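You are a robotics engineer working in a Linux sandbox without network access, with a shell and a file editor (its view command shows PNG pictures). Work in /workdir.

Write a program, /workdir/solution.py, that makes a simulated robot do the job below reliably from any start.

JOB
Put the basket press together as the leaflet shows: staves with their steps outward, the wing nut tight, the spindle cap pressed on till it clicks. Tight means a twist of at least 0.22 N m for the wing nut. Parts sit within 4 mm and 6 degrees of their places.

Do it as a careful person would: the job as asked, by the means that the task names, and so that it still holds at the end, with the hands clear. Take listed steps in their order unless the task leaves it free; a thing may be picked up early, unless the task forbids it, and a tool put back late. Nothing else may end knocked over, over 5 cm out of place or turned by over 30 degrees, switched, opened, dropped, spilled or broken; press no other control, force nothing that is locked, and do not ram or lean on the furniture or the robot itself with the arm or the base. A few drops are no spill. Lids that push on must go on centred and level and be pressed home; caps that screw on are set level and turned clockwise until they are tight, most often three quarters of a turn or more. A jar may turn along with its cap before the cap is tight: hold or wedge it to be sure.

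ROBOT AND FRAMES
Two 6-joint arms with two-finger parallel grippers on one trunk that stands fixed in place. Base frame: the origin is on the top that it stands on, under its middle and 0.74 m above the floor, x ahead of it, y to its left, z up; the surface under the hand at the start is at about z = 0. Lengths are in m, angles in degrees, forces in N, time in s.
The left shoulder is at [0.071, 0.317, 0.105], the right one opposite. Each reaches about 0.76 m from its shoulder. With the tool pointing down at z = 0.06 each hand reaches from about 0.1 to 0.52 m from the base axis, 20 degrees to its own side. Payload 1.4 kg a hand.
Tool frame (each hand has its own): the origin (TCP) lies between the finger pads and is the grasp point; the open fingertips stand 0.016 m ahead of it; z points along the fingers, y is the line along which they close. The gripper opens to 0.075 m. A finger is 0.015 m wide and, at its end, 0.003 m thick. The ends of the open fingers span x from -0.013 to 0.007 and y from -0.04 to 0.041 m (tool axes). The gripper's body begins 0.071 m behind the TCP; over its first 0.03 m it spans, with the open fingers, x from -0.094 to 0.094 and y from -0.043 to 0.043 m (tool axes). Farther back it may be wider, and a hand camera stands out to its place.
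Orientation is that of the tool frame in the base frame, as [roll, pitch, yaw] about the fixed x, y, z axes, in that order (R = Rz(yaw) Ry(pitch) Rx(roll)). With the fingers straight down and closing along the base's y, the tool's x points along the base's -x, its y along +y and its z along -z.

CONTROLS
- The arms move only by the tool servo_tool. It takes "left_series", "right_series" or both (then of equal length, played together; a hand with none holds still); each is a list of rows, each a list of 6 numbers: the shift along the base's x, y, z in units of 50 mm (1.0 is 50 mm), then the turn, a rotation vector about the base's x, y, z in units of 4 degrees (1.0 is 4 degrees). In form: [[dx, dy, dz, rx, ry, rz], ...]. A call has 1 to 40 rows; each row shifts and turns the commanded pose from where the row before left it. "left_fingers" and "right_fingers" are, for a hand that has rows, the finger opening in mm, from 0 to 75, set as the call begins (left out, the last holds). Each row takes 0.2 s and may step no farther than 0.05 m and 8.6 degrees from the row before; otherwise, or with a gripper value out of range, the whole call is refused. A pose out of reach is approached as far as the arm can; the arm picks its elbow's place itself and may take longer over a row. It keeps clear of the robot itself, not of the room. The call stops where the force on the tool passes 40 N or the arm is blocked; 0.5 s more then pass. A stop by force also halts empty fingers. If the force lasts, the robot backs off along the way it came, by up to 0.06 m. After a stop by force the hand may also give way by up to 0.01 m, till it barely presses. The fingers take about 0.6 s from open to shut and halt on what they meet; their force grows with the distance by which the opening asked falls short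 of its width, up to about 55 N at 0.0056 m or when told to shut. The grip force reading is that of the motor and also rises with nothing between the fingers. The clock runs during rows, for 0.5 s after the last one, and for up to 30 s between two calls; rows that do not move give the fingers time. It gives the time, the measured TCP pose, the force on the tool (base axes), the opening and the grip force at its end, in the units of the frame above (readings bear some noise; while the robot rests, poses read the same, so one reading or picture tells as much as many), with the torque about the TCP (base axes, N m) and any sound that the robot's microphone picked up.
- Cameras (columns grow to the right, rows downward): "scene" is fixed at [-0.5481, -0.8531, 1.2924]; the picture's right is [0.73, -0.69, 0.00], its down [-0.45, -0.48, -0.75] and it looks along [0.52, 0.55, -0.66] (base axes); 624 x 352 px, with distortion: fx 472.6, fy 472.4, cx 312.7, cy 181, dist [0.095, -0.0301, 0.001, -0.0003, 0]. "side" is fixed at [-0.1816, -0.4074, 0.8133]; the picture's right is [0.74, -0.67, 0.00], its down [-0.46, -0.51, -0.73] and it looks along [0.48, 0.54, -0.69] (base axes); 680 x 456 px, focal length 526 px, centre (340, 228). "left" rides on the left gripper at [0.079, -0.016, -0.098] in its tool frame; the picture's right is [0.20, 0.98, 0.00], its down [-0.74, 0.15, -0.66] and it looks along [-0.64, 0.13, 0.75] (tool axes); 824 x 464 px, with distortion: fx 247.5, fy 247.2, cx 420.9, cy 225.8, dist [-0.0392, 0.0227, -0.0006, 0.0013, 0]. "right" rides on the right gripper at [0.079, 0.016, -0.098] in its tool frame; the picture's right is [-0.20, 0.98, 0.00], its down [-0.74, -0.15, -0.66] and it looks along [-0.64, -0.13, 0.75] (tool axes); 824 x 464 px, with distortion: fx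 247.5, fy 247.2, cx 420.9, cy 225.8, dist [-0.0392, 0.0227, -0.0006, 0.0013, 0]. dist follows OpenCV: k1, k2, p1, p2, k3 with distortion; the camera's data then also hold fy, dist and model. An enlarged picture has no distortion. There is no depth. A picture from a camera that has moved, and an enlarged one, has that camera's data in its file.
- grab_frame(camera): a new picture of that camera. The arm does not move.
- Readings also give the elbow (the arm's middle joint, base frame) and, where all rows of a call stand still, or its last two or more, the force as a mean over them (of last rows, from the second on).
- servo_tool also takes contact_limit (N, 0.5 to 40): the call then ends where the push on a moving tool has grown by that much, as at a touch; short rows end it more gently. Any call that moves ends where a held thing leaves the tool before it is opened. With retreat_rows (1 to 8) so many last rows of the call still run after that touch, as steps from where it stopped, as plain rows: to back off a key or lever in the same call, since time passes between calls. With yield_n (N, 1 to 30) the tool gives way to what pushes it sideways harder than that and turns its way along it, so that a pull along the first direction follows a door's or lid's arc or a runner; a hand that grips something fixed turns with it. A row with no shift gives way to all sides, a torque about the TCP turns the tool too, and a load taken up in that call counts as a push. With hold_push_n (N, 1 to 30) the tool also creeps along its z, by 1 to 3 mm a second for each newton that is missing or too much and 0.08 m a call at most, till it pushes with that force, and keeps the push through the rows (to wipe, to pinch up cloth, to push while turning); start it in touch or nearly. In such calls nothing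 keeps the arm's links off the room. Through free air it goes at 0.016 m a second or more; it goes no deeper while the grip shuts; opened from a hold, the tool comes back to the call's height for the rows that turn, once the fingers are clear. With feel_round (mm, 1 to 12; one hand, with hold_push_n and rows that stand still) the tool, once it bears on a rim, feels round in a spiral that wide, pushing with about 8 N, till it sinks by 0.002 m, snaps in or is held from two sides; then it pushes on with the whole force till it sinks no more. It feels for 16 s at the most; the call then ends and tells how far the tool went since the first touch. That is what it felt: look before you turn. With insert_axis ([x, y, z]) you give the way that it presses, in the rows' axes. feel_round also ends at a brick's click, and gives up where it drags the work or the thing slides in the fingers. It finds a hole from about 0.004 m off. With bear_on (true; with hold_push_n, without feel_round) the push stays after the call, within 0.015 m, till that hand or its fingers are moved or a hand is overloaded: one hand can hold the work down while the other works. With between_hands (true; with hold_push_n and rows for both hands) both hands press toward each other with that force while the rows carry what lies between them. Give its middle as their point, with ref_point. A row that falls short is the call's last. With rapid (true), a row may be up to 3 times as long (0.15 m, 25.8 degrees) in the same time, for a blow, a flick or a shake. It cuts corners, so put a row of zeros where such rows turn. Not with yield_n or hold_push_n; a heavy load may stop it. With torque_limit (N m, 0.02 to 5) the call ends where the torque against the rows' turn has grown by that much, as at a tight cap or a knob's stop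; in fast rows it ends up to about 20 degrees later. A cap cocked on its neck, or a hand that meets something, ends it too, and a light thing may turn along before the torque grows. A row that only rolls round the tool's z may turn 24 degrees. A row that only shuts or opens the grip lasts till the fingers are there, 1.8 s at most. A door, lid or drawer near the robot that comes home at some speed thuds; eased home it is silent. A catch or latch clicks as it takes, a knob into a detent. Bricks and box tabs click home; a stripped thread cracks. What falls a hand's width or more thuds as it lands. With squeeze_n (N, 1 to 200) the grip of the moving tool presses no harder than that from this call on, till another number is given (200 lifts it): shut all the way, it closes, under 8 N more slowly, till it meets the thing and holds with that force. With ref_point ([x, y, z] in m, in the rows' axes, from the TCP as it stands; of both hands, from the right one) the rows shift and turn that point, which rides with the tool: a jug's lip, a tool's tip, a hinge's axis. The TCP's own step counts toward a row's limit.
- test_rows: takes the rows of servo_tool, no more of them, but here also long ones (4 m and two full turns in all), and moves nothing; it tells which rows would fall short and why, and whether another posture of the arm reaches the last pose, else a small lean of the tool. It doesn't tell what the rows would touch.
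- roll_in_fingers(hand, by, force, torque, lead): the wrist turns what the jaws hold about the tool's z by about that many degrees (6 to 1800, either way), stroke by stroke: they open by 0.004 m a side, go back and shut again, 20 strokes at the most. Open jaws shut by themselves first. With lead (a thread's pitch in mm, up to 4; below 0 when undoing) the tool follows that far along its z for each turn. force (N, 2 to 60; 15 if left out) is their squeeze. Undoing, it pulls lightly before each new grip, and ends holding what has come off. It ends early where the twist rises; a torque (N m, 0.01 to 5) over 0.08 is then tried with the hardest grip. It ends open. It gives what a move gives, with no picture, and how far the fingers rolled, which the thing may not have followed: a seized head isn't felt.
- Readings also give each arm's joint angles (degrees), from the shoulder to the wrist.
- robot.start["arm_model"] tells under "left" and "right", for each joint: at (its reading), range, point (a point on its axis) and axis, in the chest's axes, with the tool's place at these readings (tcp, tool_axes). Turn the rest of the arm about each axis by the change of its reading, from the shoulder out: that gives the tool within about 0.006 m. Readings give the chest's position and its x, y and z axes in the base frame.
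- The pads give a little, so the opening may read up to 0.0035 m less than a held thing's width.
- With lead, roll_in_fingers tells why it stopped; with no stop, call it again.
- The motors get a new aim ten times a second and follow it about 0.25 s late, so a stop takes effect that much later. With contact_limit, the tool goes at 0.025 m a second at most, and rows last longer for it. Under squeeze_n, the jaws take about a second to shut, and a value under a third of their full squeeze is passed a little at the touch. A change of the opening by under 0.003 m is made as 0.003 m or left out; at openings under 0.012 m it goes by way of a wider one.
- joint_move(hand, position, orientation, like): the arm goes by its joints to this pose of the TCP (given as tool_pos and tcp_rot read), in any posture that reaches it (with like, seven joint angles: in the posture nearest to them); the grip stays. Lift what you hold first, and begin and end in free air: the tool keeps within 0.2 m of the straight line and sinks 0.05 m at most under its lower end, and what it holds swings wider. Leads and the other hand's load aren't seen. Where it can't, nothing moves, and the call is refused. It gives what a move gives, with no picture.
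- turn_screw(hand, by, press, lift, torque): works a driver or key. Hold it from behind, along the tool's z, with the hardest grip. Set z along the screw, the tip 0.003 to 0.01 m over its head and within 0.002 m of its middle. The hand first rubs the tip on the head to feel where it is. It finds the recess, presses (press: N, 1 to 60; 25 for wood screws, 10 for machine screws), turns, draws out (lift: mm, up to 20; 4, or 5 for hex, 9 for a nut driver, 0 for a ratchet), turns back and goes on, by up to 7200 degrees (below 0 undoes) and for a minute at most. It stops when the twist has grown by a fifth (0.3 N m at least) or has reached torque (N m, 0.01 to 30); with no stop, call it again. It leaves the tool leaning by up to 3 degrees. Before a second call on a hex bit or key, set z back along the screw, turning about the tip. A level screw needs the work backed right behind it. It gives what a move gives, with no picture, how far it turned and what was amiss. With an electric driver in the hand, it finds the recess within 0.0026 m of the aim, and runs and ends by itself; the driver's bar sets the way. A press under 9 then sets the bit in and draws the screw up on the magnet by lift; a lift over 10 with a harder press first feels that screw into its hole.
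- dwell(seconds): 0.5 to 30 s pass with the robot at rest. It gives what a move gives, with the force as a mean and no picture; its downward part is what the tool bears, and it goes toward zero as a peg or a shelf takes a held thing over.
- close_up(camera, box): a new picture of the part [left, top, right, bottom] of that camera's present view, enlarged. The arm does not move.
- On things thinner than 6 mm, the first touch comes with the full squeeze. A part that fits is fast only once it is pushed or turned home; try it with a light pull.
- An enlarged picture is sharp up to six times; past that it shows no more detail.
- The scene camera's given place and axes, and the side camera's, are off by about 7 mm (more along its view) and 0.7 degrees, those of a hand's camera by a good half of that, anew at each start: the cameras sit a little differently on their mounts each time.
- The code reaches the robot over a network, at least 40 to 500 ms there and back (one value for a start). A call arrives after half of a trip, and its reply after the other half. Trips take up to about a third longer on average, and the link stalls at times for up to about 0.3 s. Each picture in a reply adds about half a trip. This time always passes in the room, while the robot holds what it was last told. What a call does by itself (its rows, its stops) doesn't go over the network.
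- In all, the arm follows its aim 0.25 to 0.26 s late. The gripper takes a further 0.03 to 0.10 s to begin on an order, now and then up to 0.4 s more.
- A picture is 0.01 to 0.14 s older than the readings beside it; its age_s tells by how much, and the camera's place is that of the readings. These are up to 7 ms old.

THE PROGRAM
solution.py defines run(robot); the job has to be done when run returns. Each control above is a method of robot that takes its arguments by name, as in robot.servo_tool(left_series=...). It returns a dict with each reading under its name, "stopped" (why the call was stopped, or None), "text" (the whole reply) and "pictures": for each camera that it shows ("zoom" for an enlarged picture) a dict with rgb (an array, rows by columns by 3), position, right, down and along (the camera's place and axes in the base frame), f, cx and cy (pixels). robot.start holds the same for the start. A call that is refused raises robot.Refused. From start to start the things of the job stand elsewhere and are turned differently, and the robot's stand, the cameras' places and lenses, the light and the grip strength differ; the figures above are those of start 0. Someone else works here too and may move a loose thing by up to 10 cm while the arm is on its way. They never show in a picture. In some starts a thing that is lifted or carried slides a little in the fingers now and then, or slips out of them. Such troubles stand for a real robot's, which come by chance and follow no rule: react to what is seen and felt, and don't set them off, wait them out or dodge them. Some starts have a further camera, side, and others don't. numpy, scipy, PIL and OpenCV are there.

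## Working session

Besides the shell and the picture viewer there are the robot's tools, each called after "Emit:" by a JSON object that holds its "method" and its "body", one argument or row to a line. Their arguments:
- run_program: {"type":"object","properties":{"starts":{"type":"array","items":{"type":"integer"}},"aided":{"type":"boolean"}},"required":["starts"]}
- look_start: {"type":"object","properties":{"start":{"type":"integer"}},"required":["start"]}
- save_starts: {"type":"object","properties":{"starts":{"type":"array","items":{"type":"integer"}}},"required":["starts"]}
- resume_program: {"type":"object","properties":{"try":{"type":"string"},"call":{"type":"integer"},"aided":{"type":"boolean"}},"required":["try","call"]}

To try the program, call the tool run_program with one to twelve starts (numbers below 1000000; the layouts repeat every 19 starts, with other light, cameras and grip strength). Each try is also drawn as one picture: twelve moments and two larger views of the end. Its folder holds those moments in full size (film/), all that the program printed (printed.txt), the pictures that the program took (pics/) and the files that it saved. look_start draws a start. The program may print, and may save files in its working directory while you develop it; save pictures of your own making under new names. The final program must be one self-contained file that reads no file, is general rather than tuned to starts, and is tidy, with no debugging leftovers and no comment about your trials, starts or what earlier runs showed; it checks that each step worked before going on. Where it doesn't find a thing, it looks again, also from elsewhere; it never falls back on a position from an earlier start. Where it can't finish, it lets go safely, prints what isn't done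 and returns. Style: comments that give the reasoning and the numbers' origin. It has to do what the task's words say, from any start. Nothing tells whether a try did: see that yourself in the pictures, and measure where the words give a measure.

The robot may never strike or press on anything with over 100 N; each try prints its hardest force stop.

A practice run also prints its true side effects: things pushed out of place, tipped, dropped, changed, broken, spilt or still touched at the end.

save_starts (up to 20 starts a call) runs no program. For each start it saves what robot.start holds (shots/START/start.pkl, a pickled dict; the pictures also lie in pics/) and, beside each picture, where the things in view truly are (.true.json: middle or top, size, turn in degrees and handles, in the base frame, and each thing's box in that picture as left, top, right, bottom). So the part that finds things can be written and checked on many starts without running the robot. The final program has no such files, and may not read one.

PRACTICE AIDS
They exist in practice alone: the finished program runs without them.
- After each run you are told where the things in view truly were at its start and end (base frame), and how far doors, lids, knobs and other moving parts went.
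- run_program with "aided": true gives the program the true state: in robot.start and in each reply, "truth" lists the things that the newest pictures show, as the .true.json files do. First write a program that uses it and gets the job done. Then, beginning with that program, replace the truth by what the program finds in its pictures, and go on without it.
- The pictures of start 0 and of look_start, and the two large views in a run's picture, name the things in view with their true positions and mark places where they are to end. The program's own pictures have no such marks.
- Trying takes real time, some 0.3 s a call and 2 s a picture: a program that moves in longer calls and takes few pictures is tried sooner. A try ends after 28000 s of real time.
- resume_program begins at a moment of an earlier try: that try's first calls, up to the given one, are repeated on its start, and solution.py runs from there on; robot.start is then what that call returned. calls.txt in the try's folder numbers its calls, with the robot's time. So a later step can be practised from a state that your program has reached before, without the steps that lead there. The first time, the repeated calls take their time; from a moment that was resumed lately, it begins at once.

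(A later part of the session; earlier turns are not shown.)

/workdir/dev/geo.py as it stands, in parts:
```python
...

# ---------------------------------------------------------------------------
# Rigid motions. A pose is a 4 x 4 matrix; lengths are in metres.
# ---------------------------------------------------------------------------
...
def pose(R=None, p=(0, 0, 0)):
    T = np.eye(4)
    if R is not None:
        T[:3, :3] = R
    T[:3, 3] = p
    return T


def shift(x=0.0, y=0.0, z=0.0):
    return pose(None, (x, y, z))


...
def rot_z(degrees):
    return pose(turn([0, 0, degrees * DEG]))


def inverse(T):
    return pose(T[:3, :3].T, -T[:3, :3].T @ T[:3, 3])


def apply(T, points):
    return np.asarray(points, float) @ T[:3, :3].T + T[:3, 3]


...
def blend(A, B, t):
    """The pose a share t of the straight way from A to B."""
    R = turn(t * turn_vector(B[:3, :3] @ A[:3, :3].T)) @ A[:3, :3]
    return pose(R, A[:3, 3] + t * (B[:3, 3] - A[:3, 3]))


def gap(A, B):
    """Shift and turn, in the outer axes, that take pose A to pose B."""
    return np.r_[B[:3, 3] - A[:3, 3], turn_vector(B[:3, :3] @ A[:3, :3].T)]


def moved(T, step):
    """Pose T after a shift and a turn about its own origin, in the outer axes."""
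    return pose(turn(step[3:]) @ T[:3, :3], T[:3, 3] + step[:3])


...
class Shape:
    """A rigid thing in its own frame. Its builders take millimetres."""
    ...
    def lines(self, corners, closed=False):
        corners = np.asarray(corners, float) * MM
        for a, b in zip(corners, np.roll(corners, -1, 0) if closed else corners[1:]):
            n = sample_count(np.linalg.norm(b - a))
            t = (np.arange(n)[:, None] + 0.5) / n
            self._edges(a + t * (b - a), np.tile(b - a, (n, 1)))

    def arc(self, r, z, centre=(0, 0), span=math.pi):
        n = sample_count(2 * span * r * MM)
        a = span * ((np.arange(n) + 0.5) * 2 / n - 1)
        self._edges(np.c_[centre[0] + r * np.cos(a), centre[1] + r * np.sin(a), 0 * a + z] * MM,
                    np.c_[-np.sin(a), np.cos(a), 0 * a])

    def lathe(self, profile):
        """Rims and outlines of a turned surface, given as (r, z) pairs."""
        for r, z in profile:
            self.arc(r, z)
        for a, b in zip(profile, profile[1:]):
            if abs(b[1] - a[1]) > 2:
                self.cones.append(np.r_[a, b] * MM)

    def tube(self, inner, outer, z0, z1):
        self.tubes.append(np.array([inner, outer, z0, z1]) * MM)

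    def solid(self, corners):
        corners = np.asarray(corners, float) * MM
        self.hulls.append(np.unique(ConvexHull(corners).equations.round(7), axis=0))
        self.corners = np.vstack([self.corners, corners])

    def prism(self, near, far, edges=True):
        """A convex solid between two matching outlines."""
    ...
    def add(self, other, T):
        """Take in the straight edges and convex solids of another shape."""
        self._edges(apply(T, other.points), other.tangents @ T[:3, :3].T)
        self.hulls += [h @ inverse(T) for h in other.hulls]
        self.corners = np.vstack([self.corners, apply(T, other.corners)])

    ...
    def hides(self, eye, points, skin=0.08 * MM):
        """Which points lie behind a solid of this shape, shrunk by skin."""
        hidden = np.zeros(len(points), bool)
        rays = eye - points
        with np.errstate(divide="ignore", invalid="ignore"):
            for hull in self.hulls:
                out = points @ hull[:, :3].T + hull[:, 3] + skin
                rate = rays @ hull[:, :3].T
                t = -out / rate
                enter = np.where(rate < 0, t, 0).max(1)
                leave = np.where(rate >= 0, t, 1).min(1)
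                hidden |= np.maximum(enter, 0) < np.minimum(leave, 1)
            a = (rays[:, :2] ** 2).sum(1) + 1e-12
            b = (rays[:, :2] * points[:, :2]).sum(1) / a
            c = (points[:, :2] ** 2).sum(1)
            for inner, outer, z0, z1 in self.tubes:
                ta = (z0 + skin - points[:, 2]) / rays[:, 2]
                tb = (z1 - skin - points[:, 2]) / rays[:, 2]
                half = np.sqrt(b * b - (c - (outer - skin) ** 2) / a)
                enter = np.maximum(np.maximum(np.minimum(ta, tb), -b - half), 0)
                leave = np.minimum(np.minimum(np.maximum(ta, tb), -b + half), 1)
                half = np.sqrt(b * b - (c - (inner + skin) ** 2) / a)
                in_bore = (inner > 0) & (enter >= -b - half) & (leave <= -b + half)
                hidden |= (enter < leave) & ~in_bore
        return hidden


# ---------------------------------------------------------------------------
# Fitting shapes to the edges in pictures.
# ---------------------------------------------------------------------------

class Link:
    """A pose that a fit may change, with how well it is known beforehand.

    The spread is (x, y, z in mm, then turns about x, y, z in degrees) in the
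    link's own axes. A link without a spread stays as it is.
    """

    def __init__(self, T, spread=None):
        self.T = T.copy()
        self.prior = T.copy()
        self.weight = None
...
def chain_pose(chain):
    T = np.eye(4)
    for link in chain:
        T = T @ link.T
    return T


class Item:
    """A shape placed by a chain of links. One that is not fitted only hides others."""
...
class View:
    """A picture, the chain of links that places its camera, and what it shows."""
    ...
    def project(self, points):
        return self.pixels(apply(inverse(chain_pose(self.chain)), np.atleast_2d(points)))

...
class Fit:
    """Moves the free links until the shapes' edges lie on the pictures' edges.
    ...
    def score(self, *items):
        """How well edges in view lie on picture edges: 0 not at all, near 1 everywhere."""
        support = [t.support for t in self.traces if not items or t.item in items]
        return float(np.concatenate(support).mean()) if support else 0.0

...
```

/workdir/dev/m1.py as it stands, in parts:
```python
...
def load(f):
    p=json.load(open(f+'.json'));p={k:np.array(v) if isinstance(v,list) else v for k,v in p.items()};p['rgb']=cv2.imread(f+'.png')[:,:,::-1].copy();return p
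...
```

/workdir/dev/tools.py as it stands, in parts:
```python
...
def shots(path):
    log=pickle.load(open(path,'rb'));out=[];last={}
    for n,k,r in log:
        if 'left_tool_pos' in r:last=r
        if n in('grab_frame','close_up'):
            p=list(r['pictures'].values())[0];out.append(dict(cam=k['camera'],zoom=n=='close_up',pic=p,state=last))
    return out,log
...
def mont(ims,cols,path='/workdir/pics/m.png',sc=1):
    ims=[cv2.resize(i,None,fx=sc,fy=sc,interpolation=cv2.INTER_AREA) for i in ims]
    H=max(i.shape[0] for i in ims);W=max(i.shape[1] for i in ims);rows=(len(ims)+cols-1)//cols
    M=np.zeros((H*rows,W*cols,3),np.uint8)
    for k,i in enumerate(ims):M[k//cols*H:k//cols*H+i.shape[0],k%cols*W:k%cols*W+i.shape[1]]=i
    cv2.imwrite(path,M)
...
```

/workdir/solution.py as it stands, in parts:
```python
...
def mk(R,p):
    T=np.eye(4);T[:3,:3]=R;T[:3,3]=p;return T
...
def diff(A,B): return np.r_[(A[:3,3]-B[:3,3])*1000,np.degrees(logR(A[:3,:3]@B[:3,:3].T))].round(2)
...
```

View /workdir/pics/m.png

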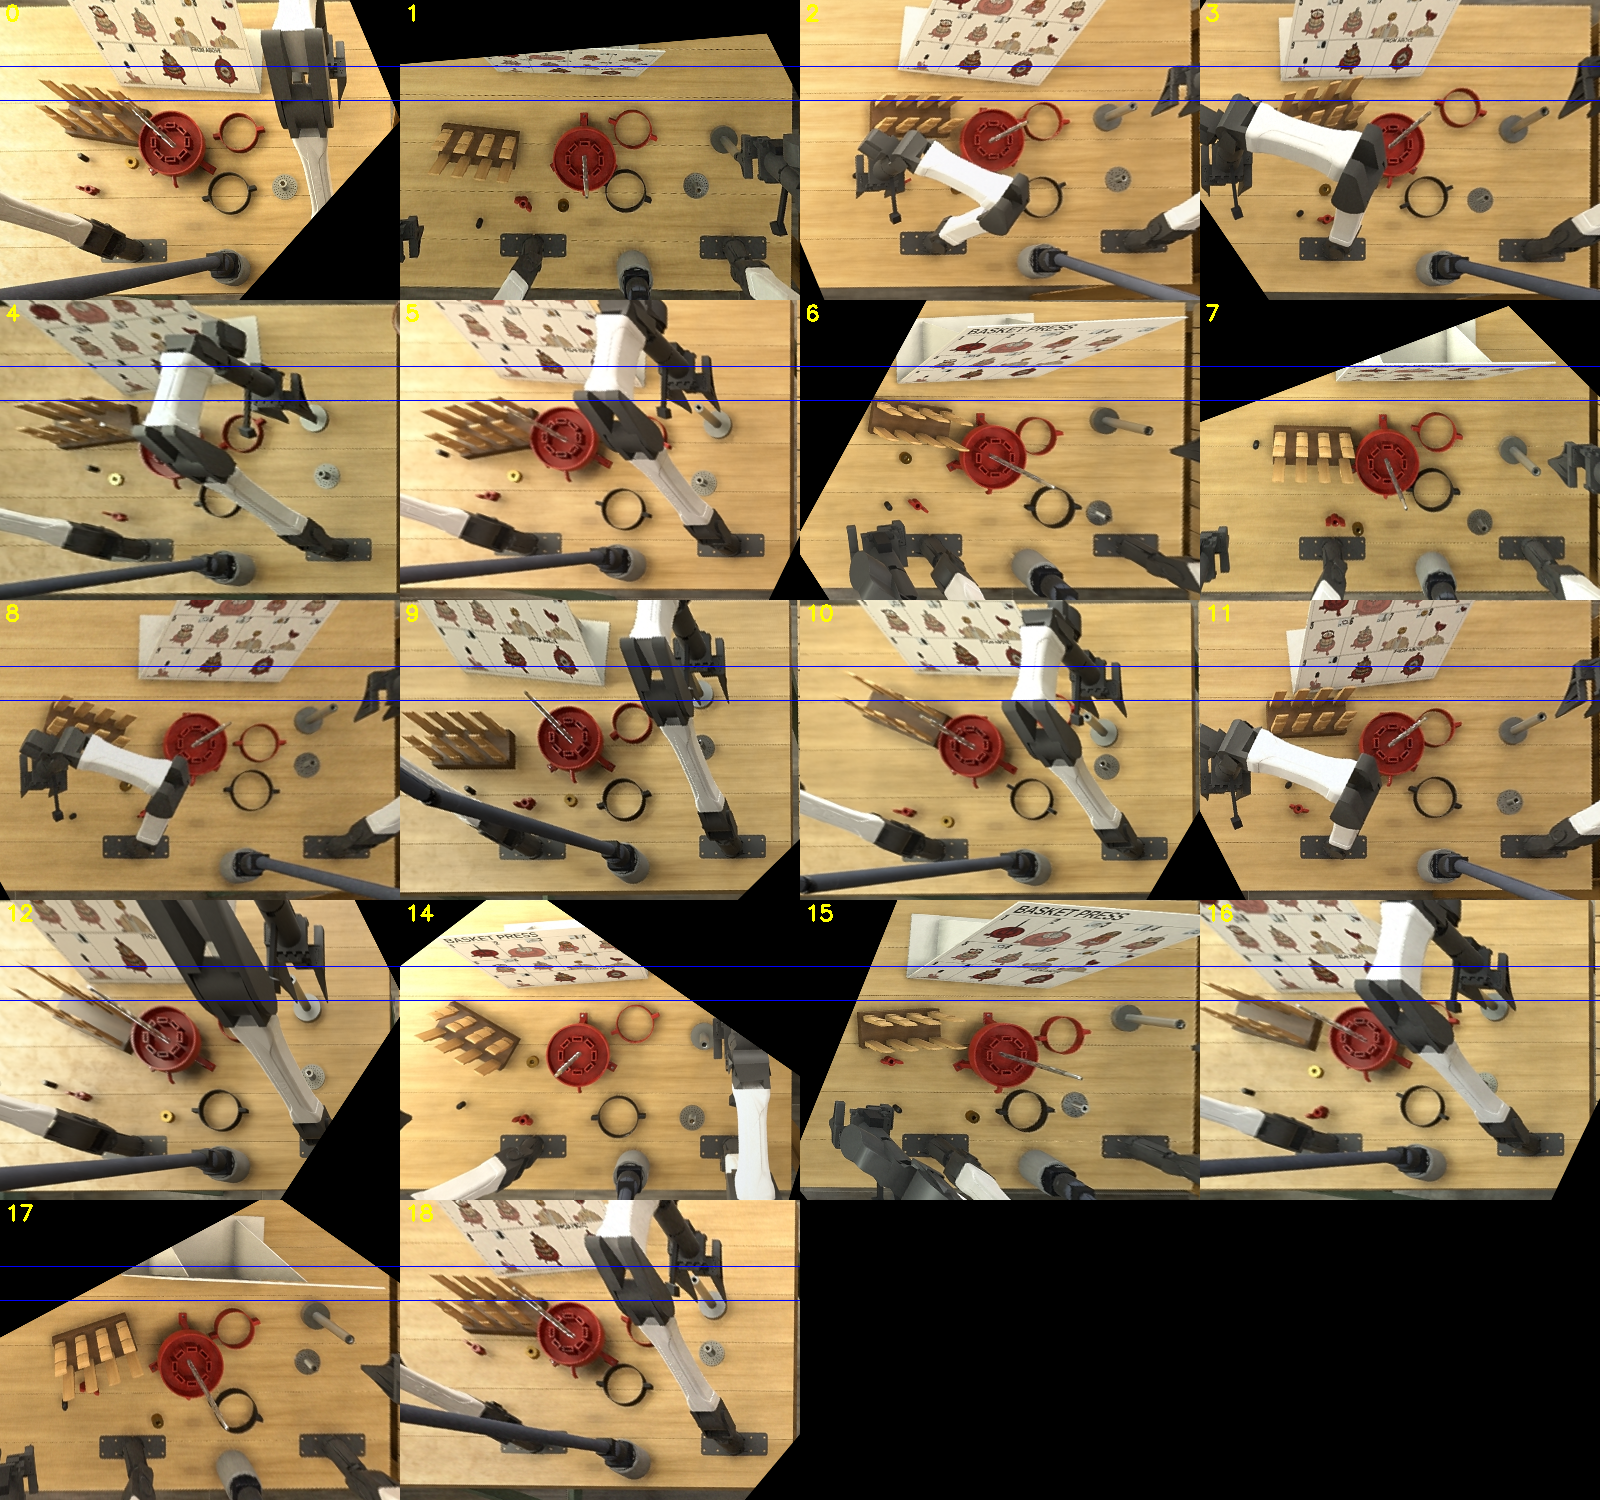

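```bash
mkdir -p /workdir/src; cd /workdir/src; python - <<'EOF'
s=open('../dev/geo.py').read()
head=s[:s.index('# ---------------------------------------------------------------------------\n# Rigid')]
body=s[len(head):]
body=body.replace('''        return hidden


''','''        return hidden

    def distance(self, points):
        """How far points are from the solids; never more than the truth, below 0 inside."""
        least = np.full(len(points), np.inf)
        for hull in self.hulls:
            least = np.minimum(least, (points @ hull[:, :3].T + hull[:, 3]).max(1))
        r, z = np.hypot(points[:, 0], points[:, 1]), points[:, 2]
        for inner, outer, z0, z1 in self.tubes:
            across = np.maximum(inner - r if inner else -1, r - outer)
            along = np.maximum(z0 - z, z - z1)
            least = np.minimum(least, np.where(np.minimum(across, along) > 0,
                                               np.hypot(across, along), np.maximum(across, along)))
        return least


''')
open('a_geo.py','w').write(body)
open('0_head.py','w').write('''"""Puts the basket press together with two arms and their hand cameras."""

import math

import cv2
import numpy as np
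from scipy.optimize import least_squares
from scipy.sparse.csgraph import shortest_path
from scipy.spatial import ConvexHull
from scipy.spatial.distance import cdist
from scipy.spatial.transform import Rotation

MM = 0.001
DEG = math.pi / 180
UP = np.array([0.0, 0.0, 1.0])


class Trouble(Exception):
    """A step did not work; the text says what was seen or felt."""


''')
EOF
cat > b_parts.py <<'EOF'


# ---------------------------------------------------------------------------
# The kit and the hand. All sizes are in millimetres, measured in close-ups.
# Each part stands on z = 0 of its own frame, the way up that the leaflet shows.
# ---------------------------------------------------------------------------

DISH_FLOOR = 36.0
SOCKET_CIRCLE = 47.5
SOCKET_TOP = 52.0
THREAD_TOP = 166.0
SPINDLE_TOP = 190.0
STAVE_HEIGHT = 95.0


def press_shape():
    """The base with its dish, sockets and spindle. The spout points along -x."""
    press = Shape()
    press.lathe([(90, 35.2), (90, 50), (85.8, 50)])
    press.arc(85.8, DISH_FLOOR)
    press.tube(85.8, 90, 35.2, 50)
    press.tube(0, 90, 35.2, DISH_FLOOR)
    socket = Shape()
    socket.box((-7.25, 7.25), (-14.35, 14.35), (DISH_FLOOR, SOCKET_TOP))
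    socket.lines([(x, y, SOCKET_TOP) for x, y in
                  ((3.95, 11.05), (-3.95, 11.05), (-3.95, -11.05), (3.95, -11.05))], True)
    for k in range(8):
        press.add(socket, rot_z(45 * k) @ shift(SOCKET_CIRCLE * MM))
    for r, z0, z1 in ((6, DISH_FLOOR, THREAD_TOP), (4.5, THREAD_TOP, SPINDLE_TOP - 1)):
        press.cones.append(np.array([r, z0, r, z1]) * MM)
        press.tube(0, r, z0, z1)
    press.arc(3.5, SPINDLE_TOP)
    foot = Shape()
    for z in (0, 4.7):
        foot.lines([(92, 10.9, z), (111, 10.9, z), (111, -10.9, z), (92, -10.9, z)])
    foot.box((60, 111), (-10.9, 10.9), (0, 4.7), False)
    foot.box((60, 88), (-10.9, 10.9), (0, 35), False)
    for k in range(3):
        press.add(foot, rot_z(120 * k))
    press.box((-112, -88), (-8, 8), (15, 44), False)
    return press


def plate_shape(r, thickness, hub, height):
    plate = Shape()
    plate.lathe([(r, 0), (r, thickness)])
    plate.lathe([(hub, thickness), (hub, height), (6.7, height)])
    plate.tube(6.7, r, 0, thickness)
    plate.tube(6.7, hub, 0, height)
    return plate


def hoop_shape(inner, outer, reach):
    """A band with a lug at either end of its x axis."""
    hoop, lug = Shape(), Shape()
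    hoop.lathe([(outer, 0), (outer, 13.8), (inner, 13.8)])
    hoop.arc(inner, 0)
    hoop.tube(inner, outer, 0, 13.8)
    for z in (0, 13.8):
        lug.lines([(outer, 4.9, z), (reach, 4.9, z), (reach, -4.9, z), (outer, -4.9, z)])
    for y in (-4.9, 4.9):
        lug.lines([(reach, y, 0), (reach, y, 13.8)])
    lug.box((outer - 1, reach), (-4.9, 4.9), (0, 13.8), False)
    for yaw in (0, 180):
        hoop.add(lug, rot_z(yaw))
    return hoop


def ring_shape(r, height, bore):
    ring = Shape()
    ring.lathe([(r, 0), (r, height), (bore, height)])
    ring.tube(bore, r, 0, height)
    return ring


def nut_shape():
    """The wings lie along x."""
    nut, wing = ring_shape(12.5, 15.8, 6.5), Shape()
    outline = [(11.4, 1), (28, 8.3), (28.6, 24.2), (16.6, 24), (11.1, 15.8)]
    wing.prism(*([(x, y, z) for x, z in outline] for y in (-3.4, 3.4)))
    for yaw in (0, 180):
        nut.add(wing, rot_z(yaw))
    return nut


def cap_shape():
    cap = Shape()
    cap.lathe([(9, 0), (9, 15.7), (6, 21)])
    cap.tube(0, 9, 0, 15.7)
    cap.tube(0, 6, 0, 21)
    return cap


def stave_shape():
    """The origin is under the tenon; the steps face +x and curve about the spindle."""
    stave, half, back = Shape(), 15.5, 43.5 - SOCKET_CIRCLE
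    profile = [(49, 95), (52.1, 89), (52.1, 68), (55.1, 68), (56.5, 66.3), (56.5, 32), (60, 32), (60, 16.2)]

    def front(r, y, z):
        return math.sqrt(r * r - y * y) - SOCKET_CIRCLE, y, z

    for r, z in profile:
        stave.arc(r, z, (-SOCKET_CIRCLE, 0), math.asin(half / r))
    for y in (-half, half):
        stave.lines([(back, y, 16.2), (back, y, 95)] + [front(r, y, z) for r, z in profile], True)
    for z in (16.2, 95):
        stave.lines([(back, -half, z), (back, half, z)])
    for step in (profile[:2], profile[3:5], profile[6:7]):
        levels = step + [(step[-1][0], 16.2)]
        stave.solid([front(r, y, z) for r, z in levels for y in np.linspace(-half, half, 5)]
                    + [(back, y, z) for _, z in levels for y in (-half, half)])
    stave.box((-3.5, 3.5), (-10.5, 10.5), (0, 16.2))
    return stave


def rack_shape():
    rack = Shape()
    rack.box((-115, 115), (-52, 52), (0, 20))
    return rack


def finger_shape(side):
    """One finger in the tool frame, with the grip shut. Its pad toes in by 3.4 degrees."""
    finger = Shape()
    mirror = np.array([1, side, 1])
    # The edges of the narrow face that is turned to the hand's camera.
    finger.lines(mirror * [(5.4, 3.16, -45), (5.46, -0.37, 14.5), (5.46, 2.8, 14.5),
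                           (5.33, 7.65, -11.7), (5.8, 20, -42)])
    # The blade widens toward -x: (z, inner y, outer y, rear x) of its sections.
    sections = [(14.5, -0.4, 2.8, -8), (-11.7, 1.2, 7.7, -30), (-42, 3, 20, -63), (-56, 4, 25, -93)]
    for pair in zip(sections, sections[1:]):
        finger.solid([mirror * (x, y, z) for z, inner, outer, rear in pair
                      for x, y in ((5.4, inner), (5.4, outer), (rear, inner), (rear, inner + 3))])
    return finger


def palm_shape():
    palm = Shape()
    palm.box((-94, 12), (-50, 50), (-88, -56), False)
    palm.box((-75, -13), (-30, 30), (-165, -88), False)
    return palm


FINGERS = {side: finger_shape(side) for side in (-1, 1)}
PALM = palm_shape()


def patch(corners, spacing):
    """Points spread over a four-sided patch, from millimetres to metres."""
    a, b, c, d = np.asarray(corners, float)
    u, v = (np.linspace(0, 1, 2 + int(max(np.linalg.norm(p - q), np.linalg.norm(r - s)) / spacing))
            for p, q, r, s in ((a, b, d, c), (a, d, b, c)))
    u, v = (k.reshape(-1, 1) for k in np.meshgrid(u, v))
    return ((1 - v) * (a + u * (b - a)) + v * (d + u * (c - d))) * MM


def hand_points(opening, camera_side):
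    """Points on the hand's skin in the tool frame, to keep it off things."""
    points = []
    for side in (-1, 1):
        rows = [(14.5, -0.4, 2.8, -8), (-11.7, 1.2, 7.7, -30), (-42, 3, 20, -63), (-56, 4, 25, -93)]
        for (z0, in0, out0, rear0), (z1, in1, out1, rear1), spacing in zip(rows, rows[1:], (6, 10, 16)):
            for face in ([(5.5, in0, z0), (rear0, in0, z0), (rear1, in1, z1), (5.5, in1, z1)],
                         [(5.5, out0, z0), (rear0, in0 + 3, z0), (rear1, in1 + 3, z1), (5.5, out1, z1)]):
                points.append((patch(face, spacing) + [0, opening / 2, 0]) * [1, side, 1])
    points.append(patch([(12, -50, -58), (-94, -50, -58), (-94, 50, -58), (12, 50, -58)], 13))
    points.append(patch([(12, -50, -88), (-94, -50, -88), (-94, 50, -88), (12, 50, -88)], 34))
    y0, y1 = camera_side * 16 - 14, camera_side * 16 + 14
    # The camera's housing and the strut that carries it.
    outline = [(0, -118), (70, -104), (88, -90), (102, -107), (85, -123)]
    for (x0, z0), (x1, z1) in zip(outline, outline[1:]):
        points.append(patch([(x0, y0, z0), (x1, y0, z1), (x1, y1, z1), (x0, y1, z0)], 15))
    return np.unique(np.vstack(points).round(5), axis=0)
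EOF
cat > c_arm.py <<'EOF'


# ---------------------------------------------------------------------------
# The arms.
# ---------------------------------------------------------------------------

# How far each joint's command must lead before it overcomes its friction. The elbow's
# sign is set against its neighbours' so that shaking all joints hardly tilts the tool.
STICTION = np.array([0.45, 0.55, -0.7, 0.65, 0.45, 0.6]) * DEG
# A shake that dies away, in units of that, leaves every joint at its command.
FADE = np.linspace(2.0, 0.3, 12)


def spins(axis, angles):
    """Turns about one coordinate axis, as a stack of poses."""
    i, j = (axis + 1) % 3, (axis + 2) % 3
    T = np.tile(np.eye(4), (len(angles), 1, 1))
    T[:, i, i] = T[:, j, j] = np.cos(angles)
    T[:, j, i], T[:, i, j] = np.sin(angles), -np.sin(angles)
    return T


def tool_reading(reply, hand):
    R = Rotation.from_euler("xyz", reply[hand + "_tcp_rot"], degrees=True).as_matrix()
    return pose(R, reply[hand + "_tool_pos"])


def camera_pose(picture):
    axes = np.array([picture["right"], picture["down"], picture["along"]]).T
    return pose(Rotation.from_matrix(axes).as_matrix(), picture["position"])


class Linkage:
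    """An arm's geometry, taken from the robot's own model.

    Joint angles are in radians: bearing, shoulder, elbow and wrist pitch (each 0 when in line,
    with the arm straight up), the wrist's sideways lean and the roll. All methods take stacks.
    """

    AXES = (2, 1, 1, 1, 0, 2)

    def __init__(self, start, hand):
        model, used = start["arm_model"][hand], [0, 1, 3, 4, 5, 6]
        chest = pose(np.array(start["chest axes"]).T, start["chest position"])
        point = apply(chest, model["point"])[used]
        axis = np.array(model["axis"])[used] @ chest[:3, :3].T
        tool = chest @ pose(np.array(model["tool_axes"]).T, model["tcp"])
        meet = point[4] + axis[4] * ((point[5] - point[4]) @ axis[4])
        self.foot = np.r_[point[0, :2], point[1, 2]]
        self.out, *self.lengths = np.linalg.norm(np.diff([self.foot, *point[1:4], meet], axis=0), axis=1)
        self.tcp = -apply(inverse(tool), meet)
        at = self.solve(tool[None])
        sense = [F[0, :3, k] @ a for F, k, a in zip(self.frames(at), self.AXES, axis)]
        travel = (np.array(model["range"]) - np.array(model["at"])[:, None])[used] * DEG
        self.limits = np.sort(at.T + np.sign(sense)[:, None] * travel, axis=1).T

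    def frames(self, q):
        """The pose of each joint, then of the tool."""
        before = [shift(*self.foot), shift(self.out), *(shift(z=d) for d in self.lengths), np.eye(4)]
        frames = [np.eye(4)]
        for step, axis, angles in zip(before, self.AXES, q.T):
            frames.append(frames[-1] @ step @ spins(axis, angles))
        return frames[1:] + [frames[-1] @ shift(*self.tcp)]

    def solve(self, T):
        """The joint angles, elbow up, for tool poses; not a number where out of reach."""
        upper, fore, wrist = self.lengths
        meet = T[:, :3, 3] - T[:, :3, :3] @ self.tcp - self.foot
        bearing = np.arctan2(meet[:, 1], meet[:, 0])
        R = spins(2, -bearing) @ T
        pitch = np.arctan2(R[:, 0, 2], R[:, 2, 2]) % (2 * math.pi)
        r = np.hypot(meet[:, 0], meet[:, 1]) - self.out - wrist * np.sin(pitch)
        z = meet[:, 2] - wrist * np.cos(pitch)
        with np.errstate(invalid="ignore"):
            elbow = np.arccos((r * r + z * z - upper ** 2 - fore ** 2) / (2 * upper * fore))
        shoulder = np.arctan2(r, z) - np.arctan2(fore * np.sin(elbow), upper + fore * np.cos(elbow))
        return np.c_[bearing, shoulder, elbow, pitch - shoulder - elbow,
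                     -np.arcsin(np.clip(R[:, 1, 2], -1, 1)), np.arctan2(R[:, 1, 0], R[:, 1, 1])]


class Arm:
    """One arm with its hand and camera. Poses and angles are the true ones, not those read.

    The readings differ from the truth by an offset and a sag in each joint and by a shift of the
    whole arm. These errors are fitted to the camera's sightings of the press.
    """

    # Their likely sizes: joint offsets, sag for each metre of overhang, shift, tool's seat.
    DOUBT = np.r_[[3 * DEG] * 6, [4 * DEG] * 4, [20 * MM] * 3, [1 * MM] * 3, [0.2 * DEG] * 3]

    def __init__(self, robot, hand):
        self.robot, self.hand = robot, hand
        self.linkage = Linkage(robot.start, hand)
        self.errors = np.zeros(len(self.DOUBT))
        self.sightings = []
        self.lens = robot.start["pictures"][hand]
        self.mount = inverse(tool_reading(robot.start, hand)) @ camera_pose(self.lens)
        self.held = None
        self.take_readings(robot.start)
        self.command = self.reading

    # -- The model ----------------------------------------------------------

    def bend(self, q):
        """True angles less read ones."""
        frames = self.linkage.frames(q)
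        mass = (frames[5] @ shift(z=0.07))[:, :3, 3]
        bend = np.tile(self.errors[:6], (len(q), 1))
        for j in range(1, 5):
            overhang = np.cross(UP, mass - frames[j][:, :3, 3])
            bend[:, j] += self.errors[5 + j] * (overhang * frames[j][:, :3, Linkage.AXES[j]]).sum(1)
        return bend

    def frames(self, q):
        frames = [shift(*self.errors[10:13]) @ F for F in self.linkage.frames(np.atleast_2d(q))]
        return frames[:6] + [frames[6] @ moved(np.eye(4), self.errors[13:])]

    def solve(self, T):
        seat = inverse(moved(np.eye(4), self.errors[13:]))
        return self.linkage.solve(shift(*-self.errors[10:13]) @ np.reshape(T, (-1, 4, 4)) @ seat)

    def room(self, q):
        """Degrees to the nearest joint limit, by the true and by the read angles."""
        low, high = self.linkage.limits
        room = np.min([np.minimum(a - low, high - a).min(1) for a in (q, q - self.bend(q))], axis=0)
        return np.nan_to_num(room / DEG, nan=-90)

    def true_angles(self, reading):
        reading = np.atleast_2d(reading)
        return reading + self.bend(reading + self.errors[:6])

    @property
    def q(self):
        return self.true_angles(self.reading)[0]

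    @property
    def T(self):
        return self.frames(self.q)[-1][0]

    @property
    def aim(self):
        """The pose that the arm would take if nothing held it back."""
        return self.frames(self.true_angles(self.command))[-1][0]

    def learn(self, T):
        """Take in that the tool, as it now reads, was seen at pose T."""
        self.sightings.append((self.reading, T))
        readings, seen = map(np.array, zip(*self.sightings))

        def misfit(scaled):
            self.errors = scaled * self.DOUBT
            model = self.frames(self.true_angles(readings))[-1]
            turns = Rotation.from_matrix(seen[:, :3, :3] @ model[:, :3, :3].transpose(0, 2, 1))
            # One sighting is good to about 0.4 mm and 0.12 degrees.
            return np.r_[(seen - model)[:, :3, 3].ravel() / (0.4 * MM),
                         turns.as_rotvec().ravel() / (0.12 * DEG), scaled]

        misfit(least_squares(misfit, self.errors / self.DOUBT, loss="soft_l1", f_scale=2).x)

    # -- Moving -------------------------------------------------------------

    def take_readings(self, reply):
        self.reading = self.linkage.solve(tool_reading(reply, self.hand)[None])[0]
        self.opening = reply[self.hand + "_gripper_width"]
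        self.force = np.array(reply[self.hand + "_force"])
        self.torque = np.array(reply[self.hand + "_ft_torque"])
        self.reply = reply

    def play(self, path, shake=0.0, **options):
        """Go through these joint angles, one to a row. Tells why it stopped early, if it did."""
        path = np.atleast_2d(path)
        swing = shake * (-1.0) ** np.arange(len(path))
        commands = path - self.bend(path) + swing[:, None] * STICTION
        for first in range(0, len(commands), 40):
            poses = self.linkage.frames(np.vstack([self.command, commands[first:first + 40]]))[-1]
            rows = [(gap(A, B) / ([0.05] * 3 + [4 * DEG] * 3)).tolist() for A, B in zip(poses, poses[1:])]
            self.take_readings(self.robot.servo_tool(**{self.hand + "_series": rows}, **options))
            if self.reply["stopped"]:
                self.command = self.reading
                return self.reply["stopped"]
            self.command = commands[first:first + 40][-1]
        return None

    def glide(self, corners):
        """Go through free air by way of these joint angles, easing in and out."""
        corners = np.vstack([self.true_angles(self.command), corners])
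        path = np.vstack([np.linspace(a, b, 25) for a, b in zip(corners, corners[1:])])
        tool = self.frames(path)[-1]
        swing = Rotation.from_matrix(tool[1:, :3, :3] @ tool[:-1, :3, :3].transpose(0, 2, 1)).magnitude()
        swing = np.maximum(swing, np.abs(np.diff(path, axis=0)).max(1))
        stride = np.linalg.norm(np.diff(tool[:, :3, 3], axis=0), axis=1)
        # At most 4 cm and 7 degrees to a row, and less with something in the hand.
        rows = np.r_[0, np.cumsum(np.maximum(stride / 0.04, swing / (7 * DEG)))] * (1.5 if self.held else 1)
        count = int(rows[-1]) + 4
        pace = np.minimum(np.minimum(np.arange(count) + 1, count - np.arange(count)), 4)
        along = np.cumsum(pace) / pace.sum() * rows[-1]
        return self.play(np.array([np.interp(along, rows, angles) for angles in path.T]).T)

    def follow(self, poses, shake=0.0, **options):
        path = self.solve(poses)
        if self.room(path).min() < -2:
            raise Trouble(f"the {self.hand} arm cannot reach along its path")
        return self.play(path, shake, **options)

    def line(self, T, stride=5 * MM, **options):
        """Go straight to pose T, by at most this stride and 3 degrees to a row."""
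        start = self.aim
        step = gap(start, T)
        count = 1 + int(max(np.linalg.norm(step[:3]) / stride, np.linalg.norm(step[3:]) / (3 * DEG)))
        return self.follow([blend(start, T, (k + 1) / count) for k in range(count)], **options)

    def settle(self, T, within=0.5 * MM):
        """In free air, bring the tool exactly to pose T, near which it stands."""
        for attempt in range(4):
            self.follow([T] * (len(FADE) + 1), np.r_[FADE * (1 + 0.1 * attempt), 0])
            # The shake has shown where the command really leads.
            self.command = self.reading
            miss = gap(self.T, T)
            if np.linalg.norm(miss[:3]) + 0.05 * np.linalg.norm(miss[3:]) < within:
                break

    def grip(self, opening, **options):
        """Set the fingers (metres) and give them a second."""
        rows = np.repeat(self.true_angles(self.command), 5, axis=0)
        self.play(rows, **{self.hand + "_fingers": opening / MM}, **options)

    # -- Looking ------------------------------------------------------------

    def picture(self, points=None):
        """A picture from the hand: the whole view, or a close-up that takes in these points."""
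        if points is None:
            return self.robot.grab_frame(camera=self.hand)["pictures"][self.hand]
        view = View(self.lens, [Link(self.T @ self.mount)])
        at = np.clip(view.project(points), 0, view.size)
        # Past six times a close-up shows no more.
        half = view.size / 2 * np.clip((np.ptp(at, axis=0) / view.size).max() * 1.1, 1 / 6, 0.99)
        middle = np.clip((at.min(0) + at.max(0)) / 2, half, view.size - half)
        box = [int(k) for k in (*(middle - half), *(middle + half))]
        return self.robot.close_up(camera=self.hand, box=box)["pictures"]["zoom"]

    def hand_items(self, link):
        """The hand's own parts, which hide things from a camera."""
        fingers = [Item(FINGERS[side], link, Link(shift(y=side * self.opening / 2)), fitted=False,
                        margin=1.5 * MM) for side in (-1, 1)]
        return fingers + [Item(PALM, link, fitted=False, margin=3 * MM)]

    def calibrate_mount(self):
        """Find where the camera sits on the hand, from the fingers' edges at two openings."""
        at = self.mount[:3, 3]
        # The camera's given place is off by some 3 mm and 0.3 degrees along each axis.
        slip = Link(np.eye(4), (3, 3, 3, 0.3, 0.3, 0.3))
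        chain, views = [Link(shift(*at)), slip, Link(shift(*-at) @ self.mount)], []
        for opening in (0.045, 0.075):
            self.grip(opening)
            items = [Item(FINGERS[side], Link(shift(y=side * self.opening / 2))) for side in (-1, 1)]
            frame = [(0.005, y * (opening / 2 + 0.025), z) for y in (-1, 1) for z in (-0.045, 0.025)]
            views.append(View(self.picture(apply(self.T, frame)), chain, items))
        starts = [shift(*d) for d in np.vstack([np.zeros(3), np.eye(3), -np.eye(3)]) * 4 * MM]
        if best_fit(views, slip, starts, (3, 2, 1, 0.5, 0.25)).score() < 0.45:
            return False
        self.mount = chain_pose(chain)
        return True

    # -- The room that it takes ---------------------------------------------

    def balls(self, q):
        """Balls around the upper arm (5), forearm, wrist and hand: middles and radii."""
        frames = self.frames(q)
        upper, fore, wrist = self.linkage.lengths
        spots = ([(1, (0, 0, upper * t), 0.045) for t in np.linspace(0, 1, 5)]
                 + [(2, (-0.02, 0, fore * t), 0.045) for t in np.linspace(0.2, 1, 5)]
                 + [(3, (0, 0, wrist), 0.04), (3, (-0.04, 0, wrist), 0.04), (5, (0, 0, 0.04), 0.036),
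                    (6, (-0.041, 0, -0.08), 0.07), (6, (-0.015, 0, -0.02), 0.055),
                    (6, (0.035, 0, -0.115), 0.025), (6, self.mount[:3, 3] + (0.007, 0, -0.008), 0.022)])
        middles = np.stack([(frames[k] @ np.r_[at, 1])[:, :3] for k, at, _ in spots], axis=1)
        return middles, np.array([radius for _, _, radius in spots])
EOF
python - <<'EOF'
s=open('/workdir/src/a_geo.py').read()
s+='''

def best_fit(views, link, starts, widths, *items):
    """Fit from several starting poses of one link, and keep the best."""
    links = {k for view in views for k in [*view.chain, *(k for item in view.items for k in item.chain)]}
    before, best = {k: k.T for k in links}, None
    for start in starts:
        for k in links:
            k.T = before[k]
        link.T = start
        fit = Fit(views, widths)
        if best is None or fit.score(*items) > best.score(*items):
            best, after = fit, {k: k.T for k in links}
    for k in links:
        k.T = after[k]
    return best
'''
open('/workdir/src/a_geo.py','w').write(s)
EOF
cat > /workdir/dev/mk.sh <<'EOF'
#!/bin/bash
# usage: mk.sh [tail.py]  -> builds /workdir/dev/core.py (no tail) and solution.py (with tail)
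cd /workdir; cat src/*.py > dev/core.py; cat dev/core.py "$@" > solution.py
EOF
chmod +x /workdir/dev/mk.sh; cd /workdir; cat src/*.py > dev/core.py; cat > dev/t1.py <<'EOF'
from core import *
import pickle
np.set_printoptions(precision=3,suppress=True,linewidth=170)
log=pickle.load(open('/workdir/runs/006_start9/log.pkl','rb'))
class R: start=log[0][2]
for h in('left','right'):
    a=Arm(R,h);print(np.degrees(a.linkage.limits),a.linkage.tcp,a.linkage.lengths,a.linkage.out)
    for n,k,r in log[1:60:9]:
        if h+'_tool_pos' in r:
            a.take_readings(r);print(np.degrees(a.reading),r[h+'_joint angles'],np.abs(gap(a.T,tool_reading(r,h))).max().round(6))
print(len(hand_points(.05,1)))
EOF
python dev/t1.py
```

```text
[[-173.001  -88.024  -11.734  -74.236  -88.006 -118.003]
 [ 147.999  117.976  161.266  101.764   87.994  117.997]] [ 0.044 -0.     0.166] [np.float64(0.2640000378787852), np.float64(0.25229851366981926), np.float64(0.0739545850019374)] 0.020041207548448767
[62.217 20.996 67.12  91.702  0.129 61.717] [-62.2, 21.0, 0.0, 80.8, 77.9, 89.8, -61.7] 0.0
[62.243 20.961 67.127 91.682  0.217 61.743] [-62.2, 21.0, 0.0, 80.8, 77.9, 89.8, -61.7] 0.0
[ 21.349 -12.88   84.733 101.445   7.677  91.046] [-21.3, -12.8, 0.0, 98.4, 87.7, 82.3, -91.0] 0.0
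[[-147.995  -87.981  -11.779  -74.239  -87.999 -117.993]
 [ 173.005  118.019  161.221  101.761   88.001  118.007]] [ 0.044 -0.     0.166] [np.float64(0.26408722044052035), np.float64(0.252167424541712), np.float64(0.07397475496203762)] 0.020000999975001255
[-0.115 -7.635 85.511 82.622 -0.305  0.269] [-0.1, -7.7, 0.0, 99.2, 68.9, 89.7, 0.3] 0.0
[65.44  -6.848 94.369 72.154 -1.792 -4.557] [65.4, -6.8, 0.0, 108.1, 58.4, 88.2, -4.6] 0.0
[ 0.08  -7.959 86.561 81.699 -0.208 -0.301] [0.1, -8.0, 0.0, 100.3, 68.0, 89.8, -0.3] 0.0
622
```

```bash
cd /workdir; wc -l src/*.py; ls runs; python - <<'EOF'
import sys;sys.path.insert(0,'dev')
from tools import *
S,log=shots('runs/006_start9/log.pkl')
print([ (i,s['cam']) for i,s in enumerate(S) if not s['zoom']])
F=[s for s in S if not s['zoom']]
mont([F[i]['pic']['rgb'][:,:,::-1] for i in (4,5,14,16)],2)
EOF
```

```text
   21 src/0_head.py
  435 src/a_geo.py
  173 src/b_parts.py
  276 src/c_arm.py
  905 total
002_start0
003_start0
004_start0
005_start17
006_start9
007_start0
007_start9
008_start0
[(0, 'right'), (2, 'right'), (4, 'right'), (6, 'right'), (8, 'right'), (10, 'right'), (12, 'right'), (14, 'left'), (16, 'left'), (18, 'left'), (20, 'left'), (22, 'left'), (24, 'left'), (26, 'left'), (28, 'left'), (30, 'left'), (32, 'left'), (35, 'left'), (38, 'left'), (42, 'left'), (44, 'right'), (46, 'left'), (48, 'right'), (50, 'left'), (52, 'right'), (54, 'left'), (56, 'right')]
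```

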